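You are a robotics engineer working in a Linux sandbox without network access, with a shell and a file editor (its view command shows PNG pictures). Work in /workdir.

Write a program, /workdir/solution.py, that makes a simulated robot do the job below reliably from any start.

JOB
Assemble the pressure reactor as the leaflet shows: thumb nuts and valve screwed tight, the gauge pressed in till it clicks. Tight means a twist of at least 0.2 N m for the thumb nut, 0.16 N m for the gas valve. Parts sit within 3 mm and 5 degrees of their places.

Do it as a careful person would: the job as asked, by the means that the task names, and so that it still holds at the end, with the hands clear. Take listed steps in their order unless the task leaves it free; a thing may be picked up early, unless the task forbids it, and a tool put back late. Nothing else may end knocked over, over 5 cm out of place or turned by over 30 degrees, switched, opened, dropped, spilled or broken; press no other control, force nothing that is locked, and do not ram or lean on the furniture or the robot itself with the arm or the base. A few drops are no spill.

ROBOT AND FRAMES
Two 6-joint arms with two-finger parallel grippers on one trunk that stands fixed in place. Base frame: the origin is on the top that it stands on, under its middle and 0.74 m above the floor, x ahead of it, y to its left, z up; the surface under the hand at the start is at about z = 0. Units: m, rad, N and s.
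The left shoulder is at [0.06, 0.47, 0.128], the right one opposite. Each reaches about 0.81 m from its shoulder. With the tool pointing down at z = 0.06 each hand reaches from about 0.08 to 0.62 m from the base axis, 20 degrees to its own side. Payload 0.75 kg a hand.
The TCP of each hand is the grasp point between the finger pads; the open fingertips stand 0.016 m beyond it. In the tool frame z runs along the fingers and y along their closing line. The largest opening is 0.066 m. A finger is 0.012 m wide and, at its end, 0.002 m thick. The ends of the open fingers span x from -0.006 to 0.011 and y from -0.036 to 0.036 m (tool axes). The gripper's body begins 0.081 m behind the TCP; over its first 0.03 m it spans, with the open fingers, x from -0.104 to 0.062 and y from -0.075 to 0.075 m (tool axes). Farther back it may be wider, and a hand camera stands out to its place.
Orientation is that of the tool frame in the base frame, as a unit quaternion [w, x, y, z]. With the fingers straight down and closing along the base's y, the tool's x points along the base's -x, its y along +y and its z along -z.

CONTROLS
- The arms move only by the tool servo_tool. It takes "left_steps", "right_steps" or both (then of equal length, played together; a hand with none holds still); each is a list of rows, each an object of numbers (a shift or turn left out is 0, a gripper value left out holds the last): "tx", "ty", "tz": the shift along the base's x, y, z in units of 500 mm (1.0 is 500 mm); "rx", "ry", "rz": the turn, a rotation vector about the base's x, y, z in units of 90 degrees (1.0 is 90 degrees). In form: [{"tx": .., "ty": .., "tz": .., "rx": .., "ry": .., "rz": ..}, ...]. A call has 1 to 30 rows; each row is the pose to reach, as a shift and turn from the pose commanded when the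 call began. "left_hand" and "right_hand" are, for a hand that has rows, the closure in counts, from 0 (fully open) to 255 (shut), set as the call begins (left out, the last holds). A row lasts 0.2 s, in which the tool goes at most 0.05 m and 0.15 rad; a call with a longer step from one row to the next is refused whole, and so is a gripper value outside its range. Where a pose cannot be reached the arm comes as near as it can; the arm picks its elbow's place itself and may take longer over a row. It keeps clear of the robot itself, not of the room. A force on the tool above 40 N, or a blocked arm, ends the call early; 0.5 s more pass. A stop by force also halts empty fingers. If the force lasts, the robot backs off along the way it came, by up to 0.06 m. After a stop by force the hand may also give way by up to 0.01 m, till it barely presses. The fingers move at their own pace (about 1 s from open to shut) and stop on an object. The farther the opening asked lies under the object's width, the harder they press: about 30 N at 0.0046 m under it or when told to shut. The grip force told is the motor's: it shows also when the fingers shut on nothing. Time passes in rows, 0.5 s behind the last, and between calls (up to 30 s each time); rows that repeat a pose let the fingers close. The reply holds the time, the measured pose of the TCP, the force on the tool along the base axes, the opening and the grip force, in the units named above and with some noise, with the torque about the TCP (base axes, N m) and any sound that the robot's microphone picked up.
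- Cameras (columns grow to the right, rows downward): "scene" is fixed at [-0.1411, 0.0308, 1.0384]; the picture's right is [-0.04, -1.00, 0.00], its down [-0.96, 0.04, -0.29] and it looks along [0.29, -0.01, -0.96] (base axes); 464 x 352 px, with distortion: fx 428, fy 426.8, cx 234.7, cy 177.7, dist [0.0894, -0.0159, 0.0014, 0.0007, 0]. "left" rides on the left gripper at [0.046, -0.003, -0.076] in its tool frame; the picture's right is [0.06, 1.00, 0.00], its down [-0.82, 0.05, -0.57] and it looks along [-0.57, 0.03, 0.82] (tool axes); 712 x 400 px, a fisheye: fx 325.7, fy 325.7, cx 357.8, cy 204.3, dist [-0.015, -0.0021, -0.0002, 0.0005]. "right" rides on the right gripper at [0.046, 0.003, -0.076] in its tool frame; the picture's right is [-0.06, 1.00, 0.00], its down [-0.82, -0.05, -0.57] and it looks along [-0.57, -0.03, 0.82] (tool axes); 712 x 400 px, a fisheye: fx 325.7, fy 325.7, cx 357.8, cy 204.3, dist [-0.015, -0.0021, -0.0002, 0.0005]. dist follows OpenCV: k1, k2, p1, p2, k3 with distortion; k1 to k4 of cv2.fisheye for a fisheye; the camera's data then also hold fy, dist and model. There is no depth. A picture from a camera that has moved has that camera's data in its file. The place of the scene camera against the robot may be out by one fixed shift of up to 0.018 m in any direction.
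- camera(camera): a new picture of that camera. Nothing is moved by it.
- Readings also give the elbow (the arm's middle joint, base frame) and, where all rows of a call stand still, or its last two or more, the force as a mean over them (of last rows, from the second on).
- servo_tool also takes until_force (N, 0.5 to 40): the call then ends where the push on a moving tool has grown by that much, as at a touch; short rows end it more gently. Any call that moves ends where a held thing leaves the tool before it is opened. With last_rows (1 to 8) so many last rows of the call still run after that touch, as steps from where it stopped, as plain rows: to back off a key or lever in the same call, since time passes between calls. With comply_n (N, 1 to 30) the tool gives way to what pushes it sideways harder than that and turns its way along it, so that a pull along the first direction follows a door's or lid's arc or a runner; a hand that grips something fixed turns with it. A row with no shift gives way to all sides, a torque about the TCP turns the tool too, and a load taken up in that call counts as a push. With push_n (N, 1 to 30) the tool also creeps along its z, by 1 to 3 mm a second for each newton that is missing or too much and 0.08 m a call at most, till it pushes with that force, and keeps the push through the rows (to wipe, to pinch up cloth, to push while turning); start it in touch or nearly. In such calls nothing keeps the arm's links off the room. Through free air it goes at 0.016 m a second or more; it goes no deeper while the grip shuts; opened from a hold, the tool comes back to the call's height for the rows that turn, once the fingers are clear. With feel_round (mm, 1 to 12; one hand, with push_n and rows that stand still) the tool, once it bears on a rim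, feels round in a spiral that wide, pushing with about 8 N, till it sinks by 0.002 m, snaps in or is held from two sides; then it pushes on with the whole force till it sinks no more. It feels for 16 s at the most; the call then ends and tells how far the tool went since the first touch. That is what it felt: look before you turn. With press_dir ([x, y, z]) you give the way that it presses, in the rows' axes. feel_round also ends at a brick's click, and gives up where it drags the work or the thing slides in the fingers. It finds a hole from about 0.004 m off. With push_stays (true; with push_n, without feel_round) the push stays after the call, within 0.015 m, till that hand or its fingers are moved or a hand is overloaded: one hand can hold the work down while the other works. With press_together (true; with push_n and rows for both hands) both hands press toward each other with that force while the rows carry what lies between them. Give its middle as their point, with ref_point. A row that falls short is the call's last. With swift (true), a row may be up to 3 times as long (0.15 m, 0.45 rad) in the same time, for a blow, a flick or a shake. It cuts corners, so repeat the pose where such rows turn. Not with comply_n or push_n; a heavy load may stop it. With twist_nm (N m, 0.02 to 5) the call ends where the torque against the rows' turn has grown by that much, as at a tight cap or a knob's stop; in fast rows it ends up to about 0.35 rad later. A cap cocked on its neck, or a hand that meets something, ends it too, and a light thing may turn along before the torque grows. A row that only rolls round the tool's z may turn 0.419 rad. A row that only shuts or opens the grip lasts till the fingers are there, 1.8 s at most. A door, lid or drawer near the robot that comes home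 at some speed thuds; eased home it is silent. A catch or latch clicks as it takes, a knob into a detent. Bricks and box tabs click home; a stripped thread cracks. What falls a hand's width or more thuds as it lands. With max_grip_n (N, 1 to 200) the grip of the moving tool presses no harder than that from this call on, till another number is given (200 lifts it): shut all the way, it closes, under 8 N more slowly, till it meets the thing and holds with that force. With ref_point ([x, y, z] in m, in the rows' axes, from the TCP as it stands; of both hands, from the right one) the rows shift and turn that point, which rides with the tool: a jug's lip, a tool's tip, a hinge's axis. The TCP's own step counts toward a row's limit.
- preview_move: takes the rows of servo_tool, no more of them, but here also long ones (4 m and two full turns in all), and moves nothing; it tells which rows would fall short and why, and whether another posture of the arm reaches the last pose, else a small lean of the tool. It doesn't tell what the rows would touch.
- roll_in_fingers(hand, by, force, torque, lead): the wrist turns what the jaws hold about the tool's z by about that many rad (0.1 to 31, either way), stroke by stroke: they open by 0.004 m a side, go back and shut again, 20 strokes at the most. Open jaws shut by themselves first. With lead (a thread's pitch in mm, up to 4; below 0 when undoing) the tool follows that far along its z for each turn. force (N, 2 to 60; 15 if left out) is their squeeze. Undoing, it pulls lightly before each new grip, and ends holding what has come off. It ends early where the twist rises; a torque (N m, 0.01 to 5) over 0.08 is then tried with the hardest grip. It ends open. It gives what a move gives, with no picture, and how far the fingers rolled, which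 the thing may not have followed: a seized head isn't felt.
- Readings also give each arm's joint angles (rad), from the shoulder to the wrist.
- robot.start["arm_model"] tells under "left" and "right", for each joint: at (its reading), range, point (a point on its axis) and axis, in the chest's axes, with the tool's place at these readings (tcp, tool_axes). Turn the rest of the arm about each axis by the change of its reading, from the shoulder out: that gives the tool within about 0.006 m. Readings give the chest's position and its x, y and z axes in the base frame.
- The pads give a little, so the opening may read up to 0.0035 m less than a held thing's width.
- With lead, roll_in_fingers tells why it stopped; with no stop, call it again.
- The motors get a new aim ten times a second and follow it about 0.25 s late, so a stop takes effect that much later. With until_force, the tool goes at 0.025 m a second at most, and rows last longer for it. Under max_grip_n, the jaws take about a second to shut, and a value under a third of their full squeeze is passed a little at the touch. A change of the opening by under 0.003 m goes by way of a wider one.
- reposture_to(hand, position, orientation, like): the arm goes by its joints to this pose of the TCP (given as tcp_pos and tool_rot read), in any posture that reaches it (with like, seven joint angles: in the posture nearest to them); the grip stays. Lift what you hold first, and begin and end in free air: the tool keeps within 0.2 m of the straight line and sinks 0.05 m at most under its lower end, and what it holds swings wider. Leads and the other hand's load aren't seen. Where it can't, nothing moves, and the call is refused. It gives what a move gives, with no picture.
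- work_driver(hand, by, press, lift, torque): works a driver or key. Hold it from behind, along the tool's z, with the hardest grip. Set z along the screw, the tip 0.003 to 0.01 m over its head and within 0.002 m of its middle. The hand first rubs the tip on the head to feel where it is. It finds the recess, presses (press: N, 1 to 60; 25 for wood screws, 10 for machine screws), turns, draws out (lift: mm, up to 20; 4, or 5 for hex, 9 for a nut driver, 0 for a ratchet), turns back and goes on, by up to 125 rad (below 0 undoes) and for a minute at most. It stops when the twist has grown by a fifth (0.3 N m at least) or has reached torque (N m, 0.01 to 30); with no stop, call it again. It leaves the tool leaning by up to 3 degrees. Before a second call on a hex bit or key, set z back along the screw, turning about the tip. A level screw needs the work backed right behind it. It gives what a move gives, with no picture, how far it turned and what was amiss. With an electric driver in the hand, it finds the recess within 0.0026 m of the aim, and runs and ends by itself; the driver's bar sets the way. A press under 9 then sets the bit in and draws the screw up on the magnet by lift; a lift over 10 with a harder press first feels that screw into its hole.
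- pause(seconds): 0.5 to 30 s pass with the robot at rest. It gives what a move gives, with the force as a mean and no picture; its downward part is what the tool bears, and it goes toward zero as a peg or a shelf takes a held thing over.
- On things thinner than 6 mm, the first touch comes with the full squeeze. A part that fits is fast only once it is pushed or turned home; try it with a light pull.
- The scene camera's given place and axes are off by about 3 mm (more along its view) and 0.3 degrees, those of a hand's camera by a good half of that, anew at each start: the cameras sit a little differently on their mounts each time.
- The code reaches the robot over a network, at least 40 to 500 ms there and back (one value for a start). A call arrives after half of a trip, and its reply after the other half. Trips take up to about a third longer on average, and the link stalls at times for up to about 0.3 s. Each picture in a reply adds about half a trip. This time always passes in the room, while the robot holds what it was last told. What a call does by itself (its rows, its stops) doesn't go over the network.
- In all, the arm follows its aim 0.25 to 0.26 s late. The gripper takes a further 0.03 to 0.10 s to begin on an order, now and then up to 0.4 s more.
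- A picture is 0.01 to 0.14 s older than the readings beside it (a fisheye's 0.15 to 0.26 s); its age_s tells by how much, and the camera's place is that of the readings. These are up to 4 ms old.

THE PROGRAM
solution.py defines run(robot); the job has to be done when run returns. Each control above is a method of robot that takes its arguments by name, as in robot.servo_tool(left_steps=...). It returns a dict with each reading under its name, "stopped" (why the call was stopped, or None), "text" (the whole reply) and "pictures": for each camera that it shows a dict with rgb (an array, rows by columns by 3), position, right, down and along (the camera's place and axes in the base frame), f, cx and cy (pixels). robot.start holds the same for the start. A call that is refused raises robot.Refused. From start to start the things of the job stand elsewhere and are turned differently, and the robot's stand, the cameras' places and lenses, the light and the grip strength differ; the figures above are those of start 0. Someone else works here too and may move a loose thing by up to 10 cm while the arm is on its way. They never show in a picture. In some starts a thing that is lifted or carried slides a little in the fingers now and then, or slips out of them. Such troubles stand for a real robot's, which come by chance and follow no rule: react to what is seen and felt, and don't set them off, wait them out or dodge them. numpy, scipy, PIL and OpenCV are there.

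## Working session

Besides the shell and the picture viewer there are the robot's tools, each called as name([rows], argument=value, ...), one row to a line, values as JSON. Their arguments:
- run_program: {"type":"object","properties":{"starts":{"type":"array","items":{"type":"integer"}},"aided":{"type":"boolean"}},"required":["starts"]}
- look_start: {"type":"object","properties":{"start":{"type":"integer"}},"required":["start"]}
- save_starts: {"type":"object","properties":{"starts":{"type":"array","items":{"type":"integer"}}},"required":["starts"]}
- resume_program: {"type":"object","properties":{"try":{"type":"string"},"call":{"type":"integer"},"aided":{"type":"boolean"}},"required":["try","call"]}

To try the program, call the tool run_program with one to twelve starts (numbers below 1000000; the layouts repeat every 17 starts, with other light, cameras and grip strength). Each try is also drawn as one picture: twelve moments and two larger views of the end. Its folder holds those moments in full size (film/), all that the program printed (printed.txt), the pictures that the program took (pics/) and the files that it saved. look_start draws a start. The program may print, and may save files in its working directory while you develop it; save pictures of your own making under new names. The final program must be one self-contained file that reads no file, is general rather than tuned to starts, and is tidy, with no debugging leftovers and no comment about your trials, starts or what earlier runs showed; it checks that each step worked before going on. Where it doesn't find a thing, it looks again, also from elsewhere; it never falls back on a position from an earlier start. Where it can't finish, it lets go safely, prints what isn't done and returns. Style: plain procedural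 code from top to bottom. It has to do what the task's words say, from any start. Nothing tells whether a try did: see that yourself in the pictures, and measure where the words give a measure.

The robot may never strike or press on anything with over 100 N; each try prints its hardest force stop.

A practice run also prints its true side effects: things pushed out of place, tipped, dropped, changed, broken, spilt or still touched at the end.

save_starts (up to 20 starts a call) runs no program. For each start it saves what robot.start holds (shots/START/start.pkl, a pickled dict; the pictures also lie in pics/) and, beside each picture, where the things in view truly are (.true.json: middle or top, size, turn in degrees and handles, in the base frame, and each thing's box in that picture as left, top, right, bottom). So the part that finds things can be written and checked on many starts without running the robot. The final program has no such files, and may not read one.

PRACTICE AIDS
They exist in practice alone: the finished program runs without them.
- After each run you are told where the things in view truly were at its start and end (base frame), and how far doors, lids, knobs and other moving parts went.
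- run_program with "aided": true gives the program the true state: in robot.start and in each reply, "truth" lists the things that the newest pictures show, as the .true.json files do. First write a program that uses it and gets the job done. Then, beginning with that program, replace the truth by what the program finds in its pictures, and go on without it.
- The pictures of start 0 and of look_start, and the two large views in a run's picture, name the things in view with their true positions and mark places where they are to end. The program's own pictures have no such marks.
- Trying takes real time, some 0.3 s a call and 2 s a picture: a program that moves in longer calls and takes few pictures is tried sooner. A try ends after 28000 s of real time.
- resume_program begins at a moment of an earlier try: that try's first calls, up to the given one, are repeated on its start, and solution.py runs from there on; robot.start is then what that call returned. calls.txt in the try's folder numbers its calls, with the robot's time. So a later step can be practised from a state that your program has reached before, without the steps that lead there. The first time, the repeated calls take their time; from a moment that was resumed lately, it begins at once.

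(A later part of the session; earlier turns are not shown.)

```bash
cd /workdir; cat src/d_fit.py src/f_clear.py
```

```text
# ---------------------------------------------------------------- fitting shapes to pictures

BENCH_COLOUR = np.array([112, 124, 128])
GAIN = {h: np.ones(3) for h in HANDS}


def balance(views):
    """Sets each camera's gains so that the bench looks the same in all light."""
    grid = np.stack(np.meshgrid(np.arange(0.06, 0.36, 0.01), np.arange(-0.4, 0.4, 0.01), [0.0]), -1).reshape(-1, 3)
    for h in HANDS:
        colours = np.vstack([sample(view["rgb"], pixels[seen]) for view in views if view["hand"] == h
                             for pixels, seen in [sight(view, grid, robot_in(view))]])
        GAIN[h] = (BENCH_COLOUR / np.median(colours, 0)).astype(np.float32)


def sight(view, points, solids):
    """Where points lie in the picture, and whether they show there."""
    eye = view["pose"][:3, 3]
    pixels = project(view["hand"], view["pose"], points)
    seen = in_frame(view["hand"], pixels)
    seen[seen] = cast(solids, eye, unit(points[seen] - eye))[0] > norm(points[seen] - eye) - 0.4 * MM
    return pixels, seen


def colours_at(view, pixels):
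    return sample(view["rgb"], pixels) * GAIN[view["hand"]]


def ramp(value, low, high):
    return np.clip((value - low) / (high - low), 0, 1)


def likeness(rgb):
    """How well balanced pixel colours pass for each of the materials."""
    r, g, b = np.moveaxis(np.log(rgb + 6), -1, 0)
    red = ramp(r - g, 0.3, 0.5) * ramp(r - b, 0.25, 0.5) * ramp(g - b - 0.8 * (r - g), 0.1, -0.2)
    brass = ramp(g - b, 0.15, 0.4) * ramp(r - g, -0.15, -0.03) * (1 - red)
    green = ramp(g - r, 0.25, 0.45) * ramp(g - b, 0.12, 0.35)
    blue = ramp(b - r, 0.25, 0.45) * (1 - green)
    plain = 1 - np.maximum(np.maximum(red, brass), green)
    black = ramp(g, 4.5, 4.1) * plain * (1 - blue)
    white = ramp(b - r, 0.12, 0.075) * ramp(g, 4.0, 4.5) * plain
    return np.stack([plain * (1 - 0.7 * black), 0.3 + 0.7 * plain, white, black, brass, red, green, blue], -1)


def contour(view, shape, scene, spacing=0.011):
    """The edge points of a shape that show in a picture, with the materials on their two sides."""
    h, camera = view["hand"], view["pose"]
    points, tangents = outline(shape, camera[:3, 3], spacing)
    pixels, seen = sight(view, points, scene)
    points, pixels = points[seen], pixels[seen]
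    along = unit(project(h, camera, points + 1e-5 * tangents[seen]) - pixels)
    beside = pixels[:, None] + np.array([[-1.5], [1.5]]) * (along[:, None, ::-1] * [-1, 1])
    met = cast(scene, camera[:3, 3], rays(h, beside).reshape(-1, 3) @ camera[:3, :3].T)[1].reshape(-1, 2)
    sides = np.append(scene["colour"], BENCH)[met]
    keep = (sides != BLACK).any(1)
    return points[keep], tangents[seen][keep], sides[keep], np.where(met[:, 0] == met[:, 1], 0.4, 1)[keep]


def seek_edges(view, points, tangents, sides, blur):
    """For each contour point: its normal in the picture, the pixels to the best edge along it, and how good that is."""
    h, camera = view["hand"], view["pose"]
    pixels = project(h, camera, points)
    along = unit(project(h, camera, points + 1e-5 * tangents) - pixels)
    normal = along[:, ::-1] * [-1, 1]
    step = 0.5 if blur < 2 else 1.0
    k, reach = int(1 / step), np.ceil(2.2 * blur) + 2
    s = np.arange(-reach, reach + 0.1, step)
    rgb = colours_at(view, pixels[:, None, None] + s[:, None, None] * normal[:, None, None] + [[-1], [1]] * along[:, None, None]).mean(2)
    level = np.sqrt(rgb + 8)
    slope = norm(level[:, 3 * k:-k] - level[:, k:-3 * k])
    like, n = likeness(rgb), np.arange(len(points))
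    before, after = like[n, :, sides[:, 0]], like[n, :, sides[:, 1]]
    change = (before[:, :-4 * k] - before[:, 4 * k:]) + (after[:, 4 * k:] - after[:, :-4 * k])
    fitting = (0.3 + 0.7 * before[:, :-4 * k] * after[:, 4 * k:]) * np.clip(1 + 0.5 * change, 0.3, 1.3)
    peak = (slope[:, 1:-1] >= slope[:, 2:]) & (slope[:, 1:-1] > slope[:, :-2])
    s = s[2 * k + 1:-2 * k - 1]
    merit = peak * (slope ** 2 / (slope ** 2 + 0.5) * fitting)[:, 1:-1] * np.exp(-0.5 * (s / blur) ** 2)
    best = merit.argmax(1)
    a, b, c = (slope[n, best + d] for d in range(3))
    return normal, s[best] + step * np.clip(0.5 * (a - c) / (a - 2 * b + c - 1e-9), -0.5, 0.5), np.minimum(merit[n, best], 1)


def body(kind, T, doubt=None):
    """A thing at a pose; doubt (turns, then shifts, along base axes) frees it for fitting."""
    return dict(kind=kind, pose=T, doubt=doubt)


def solids_of(things):
    return joined(*[placed(SHAPES[thing["kind"]], thing["pose"]) for thing in things])


def middle(thing):
    return (thing["pose"] @ SHAPES[thing["kind"]]["pose"][0])[:3, 3]


def nudged(T, x, centre):
    return shift(centre) @ twist(x) @ shift(-centre) @ T


def fit(things, views, blurs, others=()):
    """Moves the things, and the cameras that are in doubt, till the contours lie on the pictures' edges."""
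    items = [*things, *views]
    prior = np.concatenate([np.array(item.get("doubt") or [1e-7] * 6) ** -2 for item in items])
    moved = np.zeros(len(prior))
    for turn_number, blur in enumerate(blurs):
        centres = [middle(thing) for thing in things] + [view["pose"][:3, 3] for view in views]
        if turn_number % 2 == 0:
            scene, contours = solids_of([*things, *others]), []
            for v, view in enumerate(views):
                solids = joined(scene, robot_in(view))
                for t, thing in enumerate(things):
                    points, tangents, sides, weight = contour(view, solids_of([thing]), solids)
                    if len(points):
                        contours.append((t, v, apply(inverse(thing["pose"]), points), tangents @ thing["pose"][:3, :3], sides, weight))
        H, g, score = np.diag(prior), -prior * moved, np.zeros((len(things), len(views), 2))
        for t, v, points, tangents, sides, weight in contours:
            T, view, c = things[t]["pose"], views[v], len(things) + v
            points = apply(T, points)
            reach = blur * max(1, 0.22 / norm(points.mean(0) - centres[c]))
            normal, offset, merit = seek_edges(view, points, tangents @ T[:3, :3].T, sides, reach)
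            pixels = project(view["hand"], view["pose"], points[:, None] + 1e-6 * np.eye(4, 3, -1))
            rate = ((pixels[:, 1:] - pixels[:, :1]) * normal[:, None]).sum(-1) * 1e6
            J = np.c_[np.cross(points - centres[t], rate), rate, np.cross(rate, points - centres[c]), -rate]
            where = np.r_[6 * t:6 * t + 6, 6 * c:6 * c + 6]
            weighted = J.T * (merit * weight / (0.5 + 0.25 * reach) ** 2)
            H[np.ix_(where, where)] += weighted @ J
            g[where] += weighted @ offset
            score[t, v] = merit @ weight, weight.sum()
        x = np.linalg.solve(H, g)
        moved += x
        for item, step, centre in zip(items, x.reshape(-1, 6), centres):
            item["pose"] = nudged(item["pose"], step, centre)
    spread = np.sqrt(np.diag(np.linalg.inv(H))).reshape(-1, 6)
    for thing, tally, error in zip(things, score, spread):
        thing.update(match=tally[:, 0].sum() / (tally[:, 1].sum() + 3), shown=tally[:, 1].sum(), error=error, tally=tally)


# ---------------------------------------------------------------- keeping clear

STATE, JOINTS, OPENING = dict(level=0.0), {}, {}
HELD = {h: None for h in HANDS}


def tool(h):
    """Where the tool truly is."""
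    return forward(h, bent(h, JOINTS[h]))


def reading(h, T):
    """The joint readings at which the tool truly has the poses T; NaN where the arm can't work."""
    true = q = solve_arm(h, T)
    for _ in range(3):
        q = q + true - bent(h, q)
    usable = ((q > LOW + 0.05) & (q < HIGH - 0.05)).all(-1) & (q[..., 2] > UPPER_BEND + 13 * DEG) & (q[..., 4] > 0.25)
    return np.where(usable[..., None], q, np.nan)


def hand_balls(opening):
    """Spheres (x, y, z and radius, in the tool's frame) that cover the hand, with a margin round its body."""
    z, side, across = grid([15, 11, 6, 0, -8, -18, -30, -45, -60], [-1, 1], [0, 0.5, 1])
    root = np.minimum((16 - z) / 66, 1)
    radius = 1 + 12 * root
    x = (1 - across) * (-6 - 20 * root + radius) + across * (6 + 26 * root - radius)
    fingers = np.c_[x, side * (opening / MM / 2 + radius), z, radius]
    rail = np.transpose(grid([-13, 11], [-56, -28, 0, 28, 56], [-94], [30]))
    mount = np.transpose(grid([-93, -55], [-12, 12], [-116, -162], [40]))
    rest = [[46, 0, -98, 32], [52, 0, -125, 36], [0, 0, -140, 48], [0, 0, -200, 52]]
    return np.vstack([fingers, rail, mount, rest]) * MM


def load_balls(kind, grasp):
    """Spheres that cover a held thing; grasp is its pose in the tool's frame."""
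    balls = []
    for solid in SHAPES[kind]:
        radius = min(solid["half"].min(), 0.012)
        spans = [np.linspace(radius - half, half - radius, int(np.ceil(half / max(radius, 0.007)))) for half in solid["half"]]
        centres = np.transpose(grid(*spans))
        if solid["round"]:
            centres[:, :2] *= np.minimum(1, (solid["half"][0] - radius) / (norm(centres[:, :2]) + 1e-9))[:, None]
        balls.append(np.c_[apply(grasp @ solid["pose"], centres), np.full(len(centres), radius)])
    return np.vstack(balls)


def carried(h):
    """Spheres over the hand as it is, with what it holds."""
    balls = hand_balls(OPENING[h])
    return balls if HELD[h] is None else np.vstack([balls, load_balls(HELD[h]["kind"], HELD[h]["grasp"])])


def surroundings(h=None, without=()):
    """The solids in the room; for a hand also the other arm, but not its own load."""
    things = [thing for thing in THINGS.values() if not any(thing is skipped for skipped in (*without, HELD.get(h)))]
    shapes = [POLE, solids_of(things), *FURNITURE.values()]
    if h:
        other = OTHER[h]
        shapes += [placed(hand_shape(OPENING[other]), tool(other)), arm_shape(other, bent(other, JOINTS[other]))]
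    return joined(*shapes)


def room(h, q, balls, solids):
    """For each posture, the least gap between the arm and the solids or the bench, up to 3 cm."""
    waist, elbow, wrist, T = links(h, bent(h, np.nan_to_num(q)))
    arm = [elbow + share * (end - elbow) for end, shares in ((wrist, (0, 0.2, 0.4, 0.6, 0.8)), (waist, (0.25, 0.5))) for share in shares]
    centres = np.concatenate([apply(T, balls[:, :3]), np.stack(arm, 1)[..., :3, 3]], 1)
    radii = np.tile(np.r_[balls[:, 3], np.full(len(arm), 0.05)], (len(q), 1))
    gaps, squares = centres[..., 2] - radii - STATE["level"], norm(centres) ** 2
    for solid in solids[:, None]:
        p = solid["pose"][0, :3, 3]
        near = squares - 2 * (centres.reshape(-1, 3) @ p).reshape(gaps.shape) + p @ p < (norm(solid["half"][0]) + radii + 0.03) ** 2
        if near.any():
            gaps[near] = np.minimum(gaps[near], distance(solid, centres[near]) - radii[near])
    return np.where(np.isnan(q).any(1), -1, np.minimum(gaps.min(1), 0.03))


def between(h, stops):
    """Postures along straight joint moves through the stops, spaced as rows may be."""
    path = [stops[0]]
    for start, end in zip(stops, stops[1:]):
        T = forward(h, np.linspace(start, end, 9))
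        steps = difference(T[1:], T[:-1])
        rows = int(8 * max(norm(steps[:, :3]).max() / 0.115, norm(steps[:, 3:]).max() / 0.032) + 0.999)
        path.append(np.linspace(start, end, rows + 1)[1:])
    return np.vstack(path)


def routes(h, start, goal):
    """Ways from one posture to another: direct, over the top, and by random detours."""
    up = np.array([0, -1, 0, 0, 0, 0])
    for first, last in sorted(zip(*grid(*[(0, 0.12, 0.3, 0.55)] * 2)), key=sum):
        yield [start, start + first * up, goal + last * up, goal]
    random = np.random.default_rng(0)
    for _ in range(60):
        detour = (start + goal) / 2 + 0.3 * up + random.normal(size=6) * [0.3, 0.3, 0.3, 0.4, 0.3, 1.0]
        detour = np.clip(detour, np.maximum(LOW + 0.1, [-9, -9, 0.5, -9, 0.3, -9]), HIGH - 0.1)
        first, last = random.choice([0, 0.1, 0.25], 2)
        yield [start, start + first * up, detour, goal + last * up, goal]


def route(h, goal):
    """A path to a posture that keeps 25 mm clear, less only near its ends; None if there is none."""
    start, balls, solids = JOINTS[h], carried(h), surroundings(h)
    at_ends = room(h, np.array([start, goal]), balls, solids)
    ends = forward(h, np.array([start, goal]))[:, :3, 3]
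    for stops in routes(h, start, goal):
        path = between(h, stops)
        fine = np.vstack([path, (path[1:] + path[:-1]) / 2])
        away = norm(forward(h, fine)[:, None, :3, 3] - ends)
        if (room(h, fine, balls, solids) > np.minimum((at_ends + 0.15 * away).min(1) - 2 * MM, 0.025)).all():
            return path
    return None
```

```bash
cd /workdir; cat src/g_motion.py src/h_look.py src/i_stock.py
```

```text
# ---------------------------------------------------------------- moving the arms

COMMAND, BIAS = {}, {}
IN_STEP = set()
ROW_NAMES, ROW_UNITS = ("rx", "ry", "rz", "tx", "ty", "tz"), np.repeat([np.pi / 2, 0.5], 3)


class Setback(Exception):
    """A step didn't work: the robot looks at how things stand and tries again."""


def joints_for(h, q, T):
    """Joint readings, refined by a finer reading of the tool's pose."""
    F, weights = forward(h, q), np.repeat([1 / 0.0006, 1 / 0.0001], 3)
    A = np.vstack([jacobian(h, q, F[:3, 3]) * weights[:, None], np.eye(6) / 0.001])
    return q + np.linalg.lstsq(A, np.r_[difference(T, F) * weights, np.zeros(6)], rcond=None)[0]


def take_readings(reply):
    STATE["reply"] = reply
    for h in HANDS:
        T = pose(Rotation.from_quat(np.roll(reply[h + "_tool_rot"], -1)).as_matrix(), reply[h + "_tcp_pos"])
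        JOINTS[h], OPENING[h] = joints_for(h, np.delete(reply[h + "_joint angles"], 2), T), reply[h + "_opening"]
        if HELD[h]:
            HELD[h]["pose"] = tool(h) @ HELD[h]["grasp"]


def call(control, **arguments):
    try:
        reply = getattr(STATE["robot"], control)(**arguments)
    except STATE["robot"].Refused as refusal:
        IN_STEP.clear()
        raise Setback(f"{control} was refused: {refusal}")
    take_readings(reply)
    return reply


def friction(h, q):
    """How far each joint lags behind its aim while it moves."""
    return (np.array([0.18, 0.3, 0.42, 0.2, 0.22, 0.18]) + np.abs(weight_torque(h, q)) * [0, 0.125, 0, 0, 0, 0]) * DEG


def droop(h, q):
    return weight_torque(h, q) * [0, 0.23, 0.1, 0, 0, 0] * DEG


def get_in_step(h):
    """Commands the posture that the arm has, so that the pose that rows start from is known exactly."""
    q = JOINTS[h] - droop(h, JOINTS[h])
    T = forward(h, q)
    call("reposture_to", hand=h, position=T[:3, 3].tolist(), like=np.insert(q, 2, 0).tolist(),
         orientation=np.roll(Rotation.from_matrix(T[:3, :3]).as_quat(), 1).tolist())
    COMMAND[h], BIAS[h] = q, np.zeros(6)
    IN_STEP.add(h)


def send(h, aims, **options):
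    """Plays joint aims as rows. Tells whether they all ran."""
    rows = difference(forward(h, np.array(aims)), forward(h, COMMAND[h])) / ROW_UNITS
    reply = call("servo_tool", **{h + "_steps": [dict(zip(ROW_NAMES, row)) for row in rows.tolist()]}, **options)
    cut_short = bool(reply["stopped"]) or "out of reach" in reply["text"]
    COMMAND[h] = JOINTS[h] if cut_short else aims[-1]
    if cut_short:
        IN_STEP.clear()
    if HELD[h] and "left the tool" in str(reply["stopped"]):
        raise Setback(f"the {HELD[h]['kind']} slipped out")
    return not cut_short


def drive(h, path, touching=False, **options):
    """Leads the joints along a path of readings, aiming past it by the lag that friction and weight cause."""
    start = last = JOINTS[h]
    lead = np.clip(COMMAND[h] - start + droop(h, start) - BIAS[h], -friction(h, start), friction(h, start))
    aims = []
    for q in path:
        lead = np.where(np.abs(q - last) > 0.04 * DEG, np.sign(q - last) * friction(h, q), lead)
        aims.append(q + lead - droop(h, q) + BIAS[h])
        last = q
    if not all(send(h, aims[k:k + 30], **options) for k in range(0, len(aims), 30)):
        return False
    if not touching:
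        q, limit = JOINTS[h], friction(h, JOINTS[h])
        lag = COMMAND[h] - q + droop(h, q) - BIAS[h]
        went = (q - start) * np.sign(lead) > 0.15 * DEG
        BIAS[h] = 0.85 * BIAS[h] + np.where(went, 0.45 * (lag - lead), 0.5 * (lag - 0.9 * np.clip(lag, -limit, limit)))
        if np.abs(BIAS[h]).max() > 2.5 * DEG:
            IN_STEP.discard(h)
            return False
    return True


def travel(h, goal, **options):
    """Takes the arm through free air to a posture."""
    for _ in range(2):
        if h not in IN_STEP:
            get_in_step(h)
        path = None if np.isnan(goal).any() else route(h, goal)
        if path is None:
            raise Setback(f"the {h} arm has no free way")
        if drive(h, [path[:2].mean(0), *path[1:], goal], **options):
            return
    raise Setback(f"the {h} arm was held up on its way")


def along(h, T, step):
    """Postures along the straight line from the tool's pose to another."""
    start, way = tool(h), difference(T, tool(h))
    rows = int(max(norm(way[3:]) / step, norm(way[:3]) / 0.08)) + 1
    path = reading(h, np.array([nudged(start, way * (k + 1) / rows, start[:3, 3]) for k in range(rows)]))
    if np.isnan(path).any():
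        raise Setback(f"the {h} arm is at the end of its reach")
    return path


def glide(h, T, step=0.01, **options):
    return drive(h, along(h, T, step), **options)


def settle(h, T, across=0.7 * MM, height=1.5 * MM, tries=4):
    """Brings the tool to a pose near by, with corrections till it is within the bounds."""
    for _ in range(tries):
        if not glide(h, T):
            raise Setback(f"the {h} hand met something")
        miss = difference(tool(h), T)
        if norm(miss[3:5]) < across and abs(miss[5]) < height:
            return True
    return False


def jaws(h, opening):
    """The option that sets the fingers to an opening."""
    return {h + "_hand": int(np.clip((0.066 - opening) / 0.000262, 0, 255))}


def set_fingers(h, opening):
    send(h, [COMMAND[h]], **jaws(h, opening))


def poised(position, heading, slope=66 * DEG):
    """Tool poses whose camera looks along a heading and down by a slope; at 66 degrees the fingers point down."""
    return pose(p=position) @ turn(2, heading) @ turn(1, slope - 66 * DEG) @ DOWN


def park(h):
    """Takes a hand up and aside, out of the other's way."""
    side = -SIGN[h]
    if norm(tool(h)[:3, 3] - [0.17, side * 0.31, 0.27]) > 0.02:
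        travel(h, reading(h, poised([0.17, side * 0.31, 0.27], -side * 30 * DEG)))
    if not HELD[h] and OPENING[h] < 0.06:
        set_fingers(h, 0.066)


# ---------------------------------------------------------------- taking pictures

# Where the left hand stands for the survey (x, y, z), and its camera's heading and slope; the right one mirrors it.
SURVEY = [(0.20, 0.21, 0.21, 100, 100), (0.16, 0.10, 0.24, 65, 50), (0.29, 0.33, 0.25, 45, 100), (0.30, 0.07, 0.23, 5, 80),
          (0.14, 0.15, 0.24, -30, 50), (0.16, 0.35, 0.22, -25, 55), (0.32, 0.36, 0.24, -70, 60), (0.27, 0.35, 0.22, -105, 50),
          (0.36, 0.26, 0.24, -150, 60), (0.34, 0.09, 0.23, -185, 95)]


def place_of(picture):
    """The camera's pose as the robot reads it."""
    u, _, v = np.linalg.svd(np.c_[picture["right"], picture["down"], picture["along"]])
    return pose(u @ v, picture["position"])


def align(view):
    """Sets a view's joints and pose from the camera's place at the moment of the picture."""
    h = view["hand"]
    view["q"][h] = joints_for(h, view["q"][h], view["read"] @ inverse(MOUNT[h]))
    view["pose"] = camera_pose(h, view["q"][h])
    return view


def photograph(h):
    picture = STATE["robot"].camera(camera=h)["pictures"][h]
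    LENS[h] = dict({key: picture[key] for key in ("f", "fy", "cx", "cy", "dist")}, size=picture["rgb"].shape[1::-1])
    view = dict(hand=h, rgb=np.ascontiguousarray(picture["rgb"]), read=place_of(picture), q=dict(JOINTS), opening=dict(OPENING))
    return align(view) if h in MOUNT else view


def sweep(h):
    """Pictures of one hand's side of the bench."""
    side, views = -SIGN[h], []
    park(OTHER[h])
    for x, y, z, heading, slope in SURVEY:
        try:
            travel(h, reading(h, poised([x, side * y, z], side * heading * DEG, slope * DEG)), **jaws(h, 4 * MM))
        except Setback:
            continue
        views.append(photograph(h))
    return views


def survey():
    """Looks over the whole bench with both hands, and learns the arms' errors and the light from the pictures."""
    FURNITURE["unseen"] = block((120, 700), (-700, 700), (0, 160), BLACK, edges=False)
    views = []
    for h in HANDS:
        own = sweep(h)
        if len(own) < len(SURVEY) / 2:
            raise Setback(f"the {h} hand couldn't look round")
        mounts = np.array([inverse(forward(h, view["q"][h])) @ view["read"] for view in own])
        MOUNT[h] = pose(Rotation.from_matrix(mounts[:, :3, :3]).mean().as_matrix(), mounts[:, :3, 3].mean(0))
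        views += map(align, own)
    del FURNITURE["unseen"]
    calibrate(views)
    balance(views)
    return views


def viewpoint(h, points, solids, distances, slopes, taken):
    """The posture from which a camera best sees points, unlike the views already taken; None if there is none."""
    centre = points.mean(0)
    far, heading, slope = grid(distances, np.arange(0, 360, 15) * DEG, np.array(slopes) * DEG)
    T = poised(np.zeros(3), heading, slope - 8 * DEG)
    gaze = T[:, :3, :3] @ turn(1, -16 * DEG)[:3, 2]
    eyes = centre - far[:, None] * gaze
    T[:, :3, 3] = eyes - T[:, :3, :3] @ MOUNT[h][:3, 3]
    q = reading(h, T)
    merit = -2 * far - 0.04 * norm(np.nan_to_num(q) - JOINTS[h])
    for view in taken:
        merit -= 0.9 * (gaze @ unit(centre - view["pose"][:3, 3])) ** 4
    free = np.flatnonzero(room(h, q, carried(h), surroundings(h)) > 0.024)
    for k in free:
        merit[k] += (cast(solids, eyes[k], unit(points - eyes[k]))[0] > norm(points - eyes[k]) - 5 * MM).mean()
    return next((q[k] for k in free[np.argsort(-merit[free])][:5] if route(h, q[k]) is not None), None)


def look_at(h, points, solids, distances, slopes, taken=()):
    """A picture of points past the solids, as a list that is empty where the arm has no place to stand."""
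    goal = viewpoint(h, points, solids, distances, slopes, taken)
    if goal is None:
        return []
    travel(h, goal)
    return [photograph(h)]


def points_of(thing):
    return apply(thing["pose"], inner_points(thing["kind"])[::3])


# ---------------------------------------------------------------- taking stock

NUTS = ("first nut", "second nut", "third nut", "fourth nut")
PARTS = ("head", "gasket", "liner", "lid", *NUTS, "valve", "gauge")
SUPPORTS = dict(board=(0,), head=(0.02, 0.012, 0), gasket=(0.026, 0.012, 0))
BENCH_BOX = np.array([[-0.06, -0.48, 0], [0.6, 0.54, 0.106]])


def kind_of(name):
    return name.split()[-1]


def find_parts(names, views, box, supports=None):
    """Looks for parts in a box of space, and notes those that it finds."""
    field = gather(views, *box, 4 * MM, joined(POLE, solids_of(THINGS.values())))
    for name in names:
        kind = kind_of(name)
        thing = find(kind, field, supports or SUPPORTS.get(kind, (0, 0.012)))
        if thing:
            THINGS[name] = thing
            if kind == "gasket" and abs(thing["pose"][2, 3] - 0.026) < 0.007:
                THINGS.setdefault("stand", body("stand", thing["pose"]))


def take_stock(views):
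    """Finds the reactor, what stands round it and the parts."""
    THINGS.clear()
    field = gather(views, (0.1, -0.6, 0), (0.7, 0.4, 0.125), 8 * MM, POLE)
    for kind in ("reactor", "leaflet"):
        thing = find(kind, field, [0])
        if thing is None:
            raise Setback(f"the {kind} wasn't found")
        THINGS[kind] = thing
    find_parts(("first board", "second board", *PARTS), views, BENCH_BOX)
    feet = np.array([lowest(solids_of([thing])) for thing in THINGS.values()])
    STATE["level"] = np.median(feet[np.argsort(np.abs(feet))[:7]])
    behind, beside = THINGS["leaflet"]["pose"][0, 3], THINGS["reactor"]["pose"][1, 3]
    FURNITURE["wall"] = block((0, 200), (-900, 900), (0, 900), WHITE, shift(behind + 0.13, 0, 0), False)
    FURNITURE["equipment"] = joined(*[block((160, 900), ends, (0, 210), WHITE, shift(0, beside, 0), False)
                                      for ends in ((-900, -440), (580, 900))])


def search_round(name, place):
    """Looks for a part near the place where it was last, from several sides."""
    ring = apply(turn(2, np.arange(8) * 45 * DEG), np.array([[0.04, 0, 0.02], [0.1, 0, 0.02]])).reshape(-1, 3) + [*place[:2], 0]
    FURNITURE["unseen"] = block((-150, 150), (-150, 150), (0, 90), BLACK, shift(*place[:2], 0), False)
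    views = []
    for h in sorted(HANDS, key=lambda h: norm(SHOULDER[h] - place)):
        park(OTHER[h])
        for _ in range(3):
            views += look_at(h, ring, solids_of(THINGS.values()), (0.25, 0.31), (45, 60, 75), views)
        find_parts([name], views, (np.r_[place[:2] - 0.16, 0], np.r_[place[:2] + 0.16, 0.106]))
        if name in THINGS:
            break
    del FURNITURE["unseen"]
    axis = THINGS["reactor"]["pose"][:2, 3]
    if name not in THINGS and norm(place[:2] - axis) < 0.15:
        find_parts([name], views, (np.r_[axis - 0.08, 0.1], np.r_[axis + 0.08, 0.24]), (0.112, 0.127, 0.14))


def search(name):
    """Finds a part that isn't where it was thought to be: first near there, then all over the bench."""
    if name in THINGS:
        search_round(name, middle(THINGS.pop(name)))
    if name not in THINGS:
        find_parts([name], [view for h in HANDS for view in sweep(h)], BENCH_BOX)
    if name not in THINGS:
        raise Setback(f"the {name} wasn't found")
```

```bash
cd /workdir; cat src/j_plan.py; cat tmp/dbg.py tmp/b.py
```

```text
# ---------------------------------------------------------------- choosing grasps

GRASP = np.dtype([("hand", "U5"), ("tool", float, (4, 4)), ("width", float), ("opening", float), ("cost", float)])


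def grasps(kind, frame, width, depth, cost=0.0, azimuths=range(0, 360, 15)):
    """Grasps across a feature whose axis is the frame's z, with the fingertips by depth past its middle (in mm).
    Each comes with the fingers well open, and at a higher cost narrow and shallow for cramped places."""
    pitch, azimuth = grid(np.arange(-168, 181, 12), azimuths)
    found, fingers = [], hand_balls(width * MM)
    for play, reach, extra in ((8, depth, 0), (4.5, 0.6 * depth, 0.3)):
        tools = frame @ turn(2, azimuth * DEG) @ turn(1, pitch * DEG) @ DOWN @ shift(0, 0, (reach - 16) * MM)
        tools = tools[(distance(SHAPES[kind], apply(tools, fingers[:, :3])) - fingers[:, 3]).min(1) > -1.2 * MM]
        found += [(h, T, width * MM, min(width + 2 * play, 66) * MM, cost + extra + 1.2 * slant)
                  for h in HANDS for T, slant in zip(tools, tilt(tools @ DOWN))]
    return np.array(found, GRASP)


GRASPS = {
    "liner": grasps("liner", shift(0, 0, 0.077), 44, 11), "lid": grasps("lid", shift(0, 0, 0.011), 44, 4),
    "gasket": grasps("gasket", shift(0, 0, 0.003), 58, 6), "head": grasps("head", shift(0, 0, 0.0175), 52, 5),
    "nut": np.r_[grasps("nut", shift(0, 0, 0.025), 25.2, 7), grasps("nut", shift(0, 0, 0.009), 16, 5, 0.5)],
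    "valve": np.r_[grasps("valve", shift(0, 0, 0.033), 25.2, 8, 0, (0, 180)), grasps("valve", shift(0, 0, 0.052), 18, 5, 0.3)],
    "gauge": np.r_[grasps("gauge", shift(0, 0, 0.05), 21.6, 8, 0, (90, 270)),
                   grasps("gauge", shift(0, 0, 0.05) @ SIDEWAYS, 49.6, 6, 0.3)],
}
# Heights of a part's foot over the reactor's: where it first touches, where it is let go, and where it ends.
HEIGHTS = {"liner": (0.112, 0.056, 0.032), "lid": (0.123, 0.118, 0.117), "gasket": (0.132, 0.12, 0.112),
           "head": (0.14, 0.118, 0.118), "nut": (0.14, 0.134, 0.1265), "valve": (0.16, 0.154, 0.149),
           "gauge": (0.209, 0.196, 0.196)}
ANY_HEADING = attitudes([0], range(0, 360, 15))
HEADINGS = dict(head=attitudes([0], range(0, 360, 90)), gauge=attitudes([0], [180]))
LYING = attitudes([90], [0], range(0, 360, 30))
RESTING = dict(nut=np.vstack([attitudes([0, 180], [0]), LYING]), liner=np.vstack([attitudes([0], [0]), LYING]),
               valve=np.vstack([attitudes([0], [0]), LYING[3::3]]), lid=attitudes([0, 180], [0]),
               gauge=np.vstack([LYING[::6], attitudes([65], [0], [90, 270])]))


def seat_of(name):
    """The foot of the upright line on which a part belongs."""
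    return THINGS["reactor"]["pose"] @ (STUDS[NUTS.index(name)] if name in NUTS else np.eye(4))


def goals_of(name):
    """The poses at which a part may be let go on the reactor, and how far over them it is brought first."""
    touch, release, _ = HEIGHTS[kind_of(name)]
    return seat_of(name) @ shift(release * Z) @ HEADINGS.get(name, ANY_HEADING), max(touch, 0.13) + 0.03 - release


def reserve(q):
    """How far postures are from the joints' limits and from stretched ones: 1 is ample, 0 or less too near."""
    limits = np.minimum(q - LOW, HIGH - q).min(-1) - 0.15
    least = np.min([limits / 0.3, (q[..., 2] - UPPER_BEND - 17 * DEG) / (15 * DEG), (q[..., 4] - 0.35) / 0.25], 0)
    return np.minimum(np.nan_to_num(least), 1)


def ease(poses, options, solids, rise, play=None):
    """For each pose of a part and each grasp: the room and reach for coming to it and rising from it, up to 2, or -inf."""
    tools, scores = poses[:, None] @ options["tool"], np.full((len(poses), len(options)), -np.inf)
    openings = options["opening"] if play is None else options["width"] + play
    for h, opening in set(zip(options["hand"], openings)):
        where = np.nonzero((options["hand"] == h) & (openings == opening) & (reserve(solve_arm(h, tools)) > 0))
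        T = tools[where]
        q = reading(h, np.array([T, T @ shift(0, 0, -0.02), T @ shift(0, 0, -0.045), shift(rise * Z) @ T]))
        reach = reserve(q).min(0)
        gap = np.where(reach > 0, 0.008, 0)
        for postures in q[:3]:
            able = gap > 1.5 * MM
            gap[able] = np.minimum(gap[able], room(h, postures[able], hand_balls(opening), solids))
        scores[where] = np.where(gap > 1.5 * MM, gap / 0.008 + reach, -np.inf)
    return scores


def placings(name, options, others):
    """For each grasp, how well it serves to put a part on the reactor."""
    goals, rise = goals_of(name)
    if name in HEADINGS:
        return ease(goals, options, others, rise, 9 * MM).max(0)
    traits = np.c_[options["hand"] == "left", options["width"], options["tool"][:, 2]].round(4) + 0.0
    _, first, alike = np.unique(traits, axis=0, return_index=True, return_inverse=True)
    return ease(goals, options[first], others, rise, 9 * MM).max(0)[alike]


def free_spots(thing, others):
    """Places on the bench that are well clear of everything else, those near the middle first."""
    spots = np.transpose(grid(np.arange(0.08, 0.44, 0.02), np.arange(-0.34, 0.35, 0.02), [STATE["level"]]))
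    size = 0.8 * norm(points_of(thing) - middle(thing)).max()
    gaps = np.min([distance(others, spots + height * Z) for height in (0.006, 0.05, 0.11)], 0) - size
    merit, chosen = np.where(gaps > 0.012, 4 * np.minimum(gaps, 0.07) - norm(spots - [0.2, 0, 0]), -np.inf), []
    while len(chosen) < 7 and np.isfinite(merit.max()):
        chosen.append(spots[merit.argmax()])
        merit[norm(spots - chosen[-1]) < 0.07] = -np.inf
    return np.reshape(chosen, (-1, 3))


def shortlist(rest, goals, options, scores):
    """For each place on the bench, the four grasps that promise most by their scores and the arms' reach alone."""
    balls, promise = hand_balls(options["width"].min() + 9 * MM), np.full((len(goals), len(options)), -np.inf)
    above = (apply(rest @ options["tool"], balls[:, :3])[..., 2] - balls[:, 3]).min(1) > 1.5 * MM
    for h in HANDS:
        able = above & np.isfinite(scores) & (options["hand"] == h)
        reach = reserve(solve_arm(h, shift(0, 0, 0.03) @ goals[:, None] @ options["tool"][able]))
        promise[:, able] = np.where(reach > 0, reach + scores[able], -np.inf)
    best = np.argsort(-promise, 1)[:, :4]
    return best, promise.max(1)


def relay(thing, options, picks, places, others):
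    """The grasp and the place on the bench by which a part gets nearest to being put on the reactor, and their score."""
    kind, spots, ideas = thing["kind"], free_spots(thing, others), []
    for T in RESTING.get(kind, [np.eye(4)]):
        rest = resting(kind, T)
        goals = (pose(p=spots)[:, None] @ ANY_HEADING @ rest).reshape(-1, 4, 4)
        (first, there), (second, onward) = (shortlist(rest, goals, options, scores) for scores in (picks, places - options["cost"]))
        order = np.argsort(-np.minimum(there, 2) - np.maximum(onward, -3))
        ideas += [(goals[k], first[k], second[k]) for k in order[:60:4] if np.isfinite(there[k])]
    best = (-np.inf, None, None)
    for goal, first, second in ideas:
        there = np.minimum(picks[first] + ease(goal[None], options[first], others, 0.04)[0], 2.5)
        onward = (places - options["cost"])[second] + ease(goal[None], options[second], others, 0.05)[0]
        score = min(there.max(), onward.max()) if np.isfinite(onward.max()) else there.max() - 9 + (goal[2, 2] > thing["pose"][2, 2] + 0.3)
        if score > best[0]:
            best = (score, options[first[there.argmax()]], goal)
    return best


def plan(name):
    """A grasp for a part, and a place on the bench if it has to be put down and taken anew on its way."""
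    thing = THINGS[name]
    options, others = GRASPS[thing["kind"]], surroundings(without=[thing])
    picks = ease(thing["pose"][None], options, surroundings(), 0.05)[0]
    places = placings(name, options, others)
    direct = picks + places - options["cost"] - thing.get("failures", 0) * np.random.default_rng().random(len(options))
    score, grasp, goal = (-np.inf, None, None) if direct.max() > 1.2 else relay(thing, options, picks - options["cost"] / 3, places, others)
    if score - 0.7 > direct.max():
        return grasp, goal
    if not np.isfinite(direct.max()):
        raise Setback(f"the {name} can't be grasped where it is")
    return options[direct.argmax()], None
# ---- development hooks (not part of the final program)
import pickle,time,traceback,copy,os
np.set_printoptions(linewidth=220,suppress=True,precision=2)
FL=open('log.txt','w',buffering=1); PK=open('views.pkl','wb'); DBG=dict(n=0,v=0,truth=None,depth=0); FT=open('fits.pkl','wb'); CK=open('ck.pkl','wb')
def say(*a): print('%d t%.0f c%.0f'%(DBG['n'],STATE.get('reply',{}).get('time',0),time.process_time()),*a,file=FL)
def mm(v): return (np.asarray(v)*1e3).round(1)
def sound(r): return [l[:200] for l in r['text'].split('\n') if not l.startswith(('left_','right_','chest','time','left joints','right joints','stops so far'))]
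class Proxy:
    def __init__(s,r): s.r=r; s.Refused=r.Refused; s.start=r.start
    def __getattr__(s,k):
        def f(**kw):
            r=getattr(s.r,k)(**kw); DBG['n']+=1; DBG['truth']=r.get('truth')
            if k not in('camera',) and sound(r): say('TEXT',k,sound(r))
            return r
        return f
def hook(name,after=None,before=None):
    f=globals()[name]
    def g(*a,**k):
        if before: before(*a,**k)
        try: r=f(*a,**k)
        except Setback as e:
            if not getattr(e,'said',0): say('SETBACK in',name,e); e.said=1
            raise
        if after: after(r,*a,**k)
        return r
    globals()[name]=g
def _ph(v,h):
    v['truth']=DBG['truth']; v['n']=DBG['v']; v['call']=DBG['n']; DBG['v']+=1
    pickle.dump(dict(v,rgb=cv2.imencode('.png',v['rgb'])[1]),PK); PK.flush()
hook('photograph',_ph)
def strip(t): return {k:v for k,v in t.items() if k in('kind','pose','doubt','match','shown','error','tally')}
def _f0(things,views,blurs,others=()):
    DBG['f0']=[strip(t) for t in things],[(v['n'],v['pose'],v.get('doubt')) for v in views]
def _f1(r,things,views,blurs,others=()):
    if DBG.get('finding'): return
    pickle.dump(dict(call=DBG['n'],t0=DBG['f0'][0],v0=DBG['f0'][1],t1=[strip(t) for t in things],v1=[v['pose'] for v in views],blurs=blurs,others=[strip(t) for t in others],seated=dict(SEATED),cal=(LENS,MOUNT,ERRORS,GAIN,LOAD)),FT); FT.flush(); DBG['k']=DBG.get('k',-1)+1
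    say('  fit#%d'%DBG['k'],[v['n'] for v in views],*['%s m%.2f n%d d%s r%s e%s'%(t['kind'],t['match'],t['shown'],mm(middle(t)-middle(u)),(rotvec(t['pose']@inverse(u['pose']))/DEG).round(1),mm(t['error'][3:])) for t,u in zip(things,DBG['f0'][0])])
hook('fit',_f1,_f0)
hook('find',lambda r,k,*a:(DBG.update(finding=0),say('find',k,r and (mm(middle(r)),round(tilt(r['pose'])/DEG),round(float(r['match']),2)))),lambda *a:DBG.update(finding=1))
hook('plan',lambda r,n:say('PLAN',n,r[0]['hand'],'w',mm(r[0]['width']),'open',mm(r[0]['opening']),'slant',round(tilt(r[0]['tool']@DOWN)/DEG),'at',mm(middle(THINGS[n])),'relay',None if r[1] is None else (mm(r[1][:3,3]),round(tilt(r[1])/DEG))))
def rel(h):
    t=HELD[h]
    if not t: return ''
    n=[k for k,v in THINGS.items() if v is t][0]; T=inverse(seat_of(n))@t['pose']
    return 'seat %s tilt %.1f'%(mm(T[:3,3]),tilt(T)/DEG) if norm(T[:2,3])<.03 else ''
def _gl(r,h,T,*a,**k):
    if not DBG['depth']: say('  glide',h,mm(difference(tool(h),T)[3:]),rel(h),STATE['reply'][h+'_contact_force'],mm(OPENING[h]),'' if r else 'CUT')
hook('glide',_gl)
def _se(r,h,T,*a,**k):
    n=DBG['n']-DBG['depth']; DBG['depth']=0; e=difference(tool(h),T); say('  settle',h,n,mm(e[3:]),(e[:3]/DEG).round(1),rel(h),STATE['reply'][h+'_contact_force'])
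hook('settle',_se,lambda *a,**k:DBG.update(depth=DBG['n']))
hook('grip',lambda r,h,w:say('  grip',h,mm(OPENING[h]),mm(w),STATE['reply'][h+'_grip_force'],r))
hook('travel',lambda r,h,g,**k:say('  travel',h,mm(tool(h)[:3,3]),mm(difference(forward(h,JOINTS[h]),forward(h,g))[3:])) if THINGS else 0)
hook('measure',lambda r,h,n,c:say('MEASURE',n,rel(h)))
hook('inspect',lambda T,h,n,*a,**k:say('INSPECT',n,mm(T[:3,3]),'tilt %.1f yaw %.1f'%(tilt(T)/DEG,yaw(T)/DEG)))
for _n in('pick','insert','put_down','search','put_on'): hook(_n,None,lambda *a,_n=_n:say(_n.upper(),*[x for x in a if isinstance(x,str)]))
KEEP='THINGS FURNITURE SEATED REACTOR_FOR LENS MOUNT ERRORS GAIN LOAD HELD COMMAND BIAS IN_STEP'.split()
def checkpoint(tag):
    pickle.dump(dict(tag=tag,n=DBG['n'],level=STATE['level'],shape=SHAPES['reactor'],**{k:globals()[k] for k in KEEP+[k for k in('PROGRESS',) if k in globals()]}),CK); CK.flush(); say('CHECKPOINT',tag)
def loadall(f):
    o=[]; f=open(f,'rb')
    while True:
        try: o.append(pickle.load(f))
        except EOFError: return o
def restore(run,n):
    c=[c for c in loadall('/workdir/runs/%s/ck.pkl'%run) if c['n']==n][-1]
    for k in KEEP+[k for k in('PROGRESS',) if k in c]: globals()[k].clear(); globals()[k].update(c[k])
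    STATE['level']=c['level']; SHAPES['reactor']=c['shape']; DBG['n']=n
MV=open('mov.pkl','wb')
def _s0(h,aims,**k): DBG['s0']=(JOINTS[h],COMMAND[h],BIAS[h],h in IN_STEP)
def _s1(r,h,aims,**k):
    R=STATE['reply']; pickle.dump(dict(n=DBG['n'],h=h,q0=DBG['s0'][0],c0=DBG['s0'][1],bias=DBG['s0'][2],instep=DBG['s0'][3],aims=np.array(aims),q=JOINTS[h],ok=r,load=LOAD[h],opt=k,force=R[h+'_contact_force'],torque=R[h+'_wrist_torque'],t=R['time'],touching=DBG.get('touching')),MV); MV.flush()
hook('send',_s1,_s0)
hook('drive',None,lambda h,p,touching=False,**k:DBG.update(touching=touching))
def run(robot):
    STATE['robot']=Proxy(robot); take_readings(robot.start)
    try:
        take_stock(survey()); checkpoint('stock')
        for n in ('liner','lid','gasket','head',*NUTS):
            for k in range(3):
                try: put_on(n); checkpoint(n); break
                except Setback as e:
                    say('RETRY',e); DBG['depth']=0; FURNITURE.pop('unseen',None)
                    for h in HANDS:
                        if HELD[h] and OPENING[h]<HELD[h]['width']-.006: HELD[h]['lost']=True; let_go(h)
            else: break
    except Exception: say(traceback.format_exc())
```

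```bash
cd /workdir; cat src/k_handle.py
```

```text
# ---------------------------------------------------------------- picking and placing

SEATED, BARE_REACTOR, REACTOR_FOR = {}, SHAPES["reactor"], {}
MASS = dict(head=0.7, valve=0.12, liner=0.08, gauge=0.08)
PLAY = 9 * MM


def all_but(*things):
    return [other for other in THINGS.values() if not any(other is thing for thing in things)]


def confirm(thing, views):
    """Corrects a resting thing's pose by new pictures; a setback if they don't show it there."""
    trial = body(thing["kind"], thing["pose"], resting_doubt(thing["pose"], 4 * MM))
    fit([trial], views, [4, 3, 2.5, 2, 1.5, 1.2, 1.2, 1.2], all_but(thing))
    if trial["match"] < 0.42:
        thing["lost"] = True
        raise Setback(f"the {thing['kind']} isn't where it was")
    thing["pose"] = trial["pose"]


def grip(h, width):
    """Shuts the fingers; tells whether they hold something that wide."""
    set_fingers(h, 0)
    return -5 * MM < OPENING[h] - width < 4 * MM


def back_off(h, far=0.045):
    """Draws the hand back along its fingers, or as much of that as the arm can."""
    for share in (1, 0.6, 0.3):
        T = tool(h) @ shift(0, 0, -share * far)
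        if not np.isnan(reading(h, T)).any():
            return glide(h, T, touching=True)
    return False


def let_go(h):
    if HELD[h]:
        HELD[h].pop("grasp")
    HELD[h], LOAD[h] = None, 0.0
    set_fingers(h, OPENING[h] + PLAY + 2 * MM)
    back_off(h)


def pick(name, grasp):
    """Looks at a part, takes it with a grasp and lifts it."""
    thing, h = THINGS[name], str(grasp["hand"])
    park(OTHER[h])
    before = grasp["tool"] @ shift(0, 0, -0.045)
    coming = dict(pose=thing["pose"] @ before @ MOUNT[h])
    views = look_at(h, points_of(thing), solids_of(all_but(thing)), (0.16, 0.2, 0.25), (35, 50, 65), [coming])
    if views:
        confirm(thing, views)
    travel(h, reading(h, thing["pose"] @ before), **jaws(h, grasp["opening"]))
    confirm(thing, views + [photograph(h)])
    settle(h, thing["pose"] @ before, 1.5 * MM, 3 * MM, 2)
    T = thing["pose"] @ grasp["tool"]
    settle(h, T, 1.0 * MM, 1.0 * MM)
    if norm(tool(h)[:3, 3] - T[:3, 3]) > 3 * MM or not grip(h, grasp["width"]):
        set_fingers(h, grasp["opening"])
        back_off(h)
        thing.update(lost=True, failures=thing.get("failures", 0) + 1)
        raise Setback(f"the fingers missed the {name}")
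    offset = (inverse(tool(h)) @ T)[:3, 3] * [1, 0, 1]
    thing.update(grasp=shift(offset) @ inverse(grasp["tool"]), width=OPENING[h])
    HELD[h], LOAD[h] = thing, MASS.get(thing["kind"], 0.0)
    glide(h, shift(0.05 * Z) @ tool(h), touching=True)
    check_hold(h)


def check_hold(h):
    if OPENING[h] < HELD[h]["width"] - 6 * MM:
        raise Setback(f"the {HELD[h]['kind']} slipped out")


def holding(h, T):
    """The tool's pose at which the thing in the hand has a pose."""
    return T @ inverse(HELD[h]["grasp"])


def put_down(h, goal):
    """Sets the thing in the hand on the bench."""
    thing = HELD[h]
    travel(h, reading(h, holding(h, shift(0.04 * Z) @ goal)))
    check_hold(h)
    thing["doubt"] = [0.06] * 3 + [2 * MM] * 3
    fit([thing], [photograph(h)], [3, 2, 1.5, 1.2], all_but(thing))
    thing["grasp"] = inverse(tool(h)) @ thing["pose"]
    settle(h, holding(h, shift(6 * MM * Z) @ goal), 2 * MM, 2 * MM, 2)
    glide(h, holding(h, shift(-2.5 * MM * Z) @ goal), 3 * MM, touching=True)
    thing["pose"] = goal
    let_go(h)


def set_seated(name, T):
    """Makes a part, at a pose relative to the reactor, one with the reactor's shape; None takes it off again."""
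    THINGS.pop(name, None)
    SEATED[name] = T
    if T is None:
        THINGS[name] = body(kind_of(name), THINGS["reactor"]["pose"] @ SEATED.pop(name))
    SHAPES["reactor"] = joined(BARE_REACTOR, *[placed(SHAPES[kind_of(part)], place) for part, place in SEATED.items()])


def side_views(h, name, count):
    """Pictures that the other hand takes of a part's seat, from the side; with a count of 0, one from where it is."""
    helper, views = OTHER[h], []
    line = apply(seat_of(name), np.outer(HEIGHTS[kind_of(name)][0] + np.arange(-4, 30, 4) * MM, Z))
    for _ in range(count):
        views += look_at(helper, line, surroundings(helper, [THINGS.get(name)]), (0.17, 0.21, 0.26), (6, 16, 28), views)
    return [dict(view, doubt=[0.007] * 3 + [3 * MM] * 3) for view in views or [photograph(helper)]]


def fit_reactor(h, views, part):
    """Corrects the reactor's pose, as one hand's arm has it, and the places of the other hand's camera."""
    reactor = THINGS["reactor"]
    reactor["doubt"] = [0.008, 0.008, 0.015] + [3 * MM] * 3
    fit([reactor], views, [5, 4, 3, 2, 1.5, 1.5], all_but(reactor) if "grasp" in part else all_but(reactor, part))
    if reactor["match"] < 0.35:
        raise Setback("the reactor doesn't show well enough")
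    REACTOR_FOR[h] = reactor["pose"]


def measure(h, name, count):
    """Finds how the part in the hand and the reactor lie to each other."""
    reactor, part = THINGS["reactor"], HELD[h]
    views = side_views(h, name, count) + [photograph(h)]
    fit_reactor(h, views, part)
    part["doubt"] = [0.07] * 3 + [3 * MM] * 3
    fit([part], [dict(view, doubt=None) for view in views], [5, 4, 3, 2.5, 2, 2], all_but(part))
    fit([reactor, part], views, [2, 1.5, 1.2, 1, 1, 1], all_but(reactor, part))
    if part["match"] < 0.35:
        raise Setback(f"the {name} doesn't sit well in the fingers")
    part["grasp"], REACTOR_FOR[h] = inverse(tool(h)) @ part["pose"], reactor["pose"]


def height_of(thing):
    return (inverse(THINGS["reactor"]["pose"]) @ thing["pose"])[2, 3]


def bring(h, name):
    """Carries the part in the hand over its seat. Gives the heading that it is to have there."""
    part, (goals, rise) = HELD[h], goals_of(name)
    option = np.array([(h, inverse(part["grasp"]), part["width"], 0, 0)], GRASP)
    over = reading(h, holding(h, shift(rise * Z) @ goals))
    scores = ease(goals, option, surroundings(without=[part]), rise, PLAY)[:, 0] - 0.03 * norm(np.nan_to_num(over) - JOINTS[h])
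    best = np.argmax(scores)
    if not np.isfinite(scores[best]):
        raise Setback(f"the {name} can't be put in as it is held")
    travel(h, over[best])
    check_hold(h)
    return HEADINGS.get(name, ANY_HEADING)[best]


def insert(h, name):
    """Leads the part in the hand onto its seat with light touches, looking between them, and lowers it."""
    part, (touch, release, _) = HELD[h], HEIGHTS[kind_of(name)]
    THINGS["reactor"]["pose"] = REACTOR_FOR.get(h, THINGS["reactor"]["pose"])
    heading = bring(h, name)

    def aim(height, offset=(0, 0)):
        return holding(h, seat_of(name) @ shift(*offset, height) @ heading)

    settle(h, aim(touch + 0.016), 2 * MM, 3 * MM, 2)
    measure(h, name, 2)
    for attempt in range(14):
        if attempt % 3 == 0:
            settle(h, aim(touch + 8 * MM), 1 * MM, 2 * MM, 3)
            measure(h, name, 2 * (attempt == 6))
        offset = 0.55 * MM * np.sqrt(attempt) * np.array([np.cos(2.4 * attempt), np.sin(2.4 * attempt)])
        settle(h, aim(touch + 3 * MM, offset), 0.4 * MM, 1.5 * MM, 5)
        glide(h, aim(touch - 6.5 * MM, offset), 1.6 * MM, touching=True)
        check_hold(h)
        if height_of(part) < touch - 3.5 * MM:
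            glide(h, shift((release - 1 * MM - height_of(part)) * Z) @ tool(h), 4 * MM, touching=True)
            if height_of(part) < release + 3 * MM:
                return
        glide(h, shift((touch + 7 * MM - height_of(part)) * Z) @ tool(h), 4 * MM, touching=True)
    raise Setback(f"the {name} didn't go in")


def inspect(h, name, heights, moves=0):
    """Looks at a part that should be on its seat, at one of the heights. Gives its pose relative to the seat."""
    part, trials = THINGS[name], []
    views = side_views(h, name, moves) + [photograph(h)]
    fit_reactor(h, views, part)
    seat = seat_of(name)
    for height in heights:
        trial = body(part["kind"], seat @ shift(height * Z) @ turn(2, yaw(inverse(seat) @ part["pose"])), [0.05, 0.05, 0.15] + [2 * MM] * 3)
        fit([trial], [dict(view, doubt=None) for view in views], [3, 2.5, 2, 1.5, 1.2, 1.2], all_but(part))
        trials.append(trial)
    best = max(trials, key=lambda trial: trial["match"])
    if best["match"] < 0.35:
        part["lost"] = True
        raise Setback(f"the {name} doesn't show on its seat")
    part["pose"] = best["pose"]
    return inverse(seat) @ best["pose"]


def fetch(name):
    """Gets a part into a hand that can put it on the reactor, by way of the bench if need be. Gives that hand."""
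    for _ in range(4):
        if THINGS.get(name, dict(lost=True)).get("lost"):
            search(name)
        grasp, stopover = plan(name)
        pick(name, grasp)
        if stopover is None:
            return str(grasp["hand"])
        put_down(str(grasp["hand"]), stopover)
    raise Setback(f"the {name} couldn't be turned the right way")


def put_on(name):
    """Puts a part on the reactor, lets go and checks that it sits there."""
    touch, release, end = HEIGHTS[kind_of(name)]
    rest = release if kind_of(name) in ("nut", "valve") else end
    h = next((h for h in HANDS if HELD[h]), None) or fetch(name)
    insert(h, name)
    let_go(h)
    T = inspect(h, name, sorted({rest, release, touch}))
    crown = -lowest(placed(SHAPES[kind_of(name)], DOWN)) * Z
    miss = apply(T, crown[None])[0] - crown - rest * Z
    if abs(miss[2]) > 2.5 * MM or (rest == end and (norm(miss[:2]) > 3 * MM or tilt(T) > 5 * DEG)) or tilt(T) > 15 * DEG:
        raise Setback(f"the {name} doesn't sit right")
    set_seated(name, inverse(THINGS["reactor"]["pose"]) @ seat_of(name) @ shift(rest * Z) @ turn(2, yaw(T)))
```

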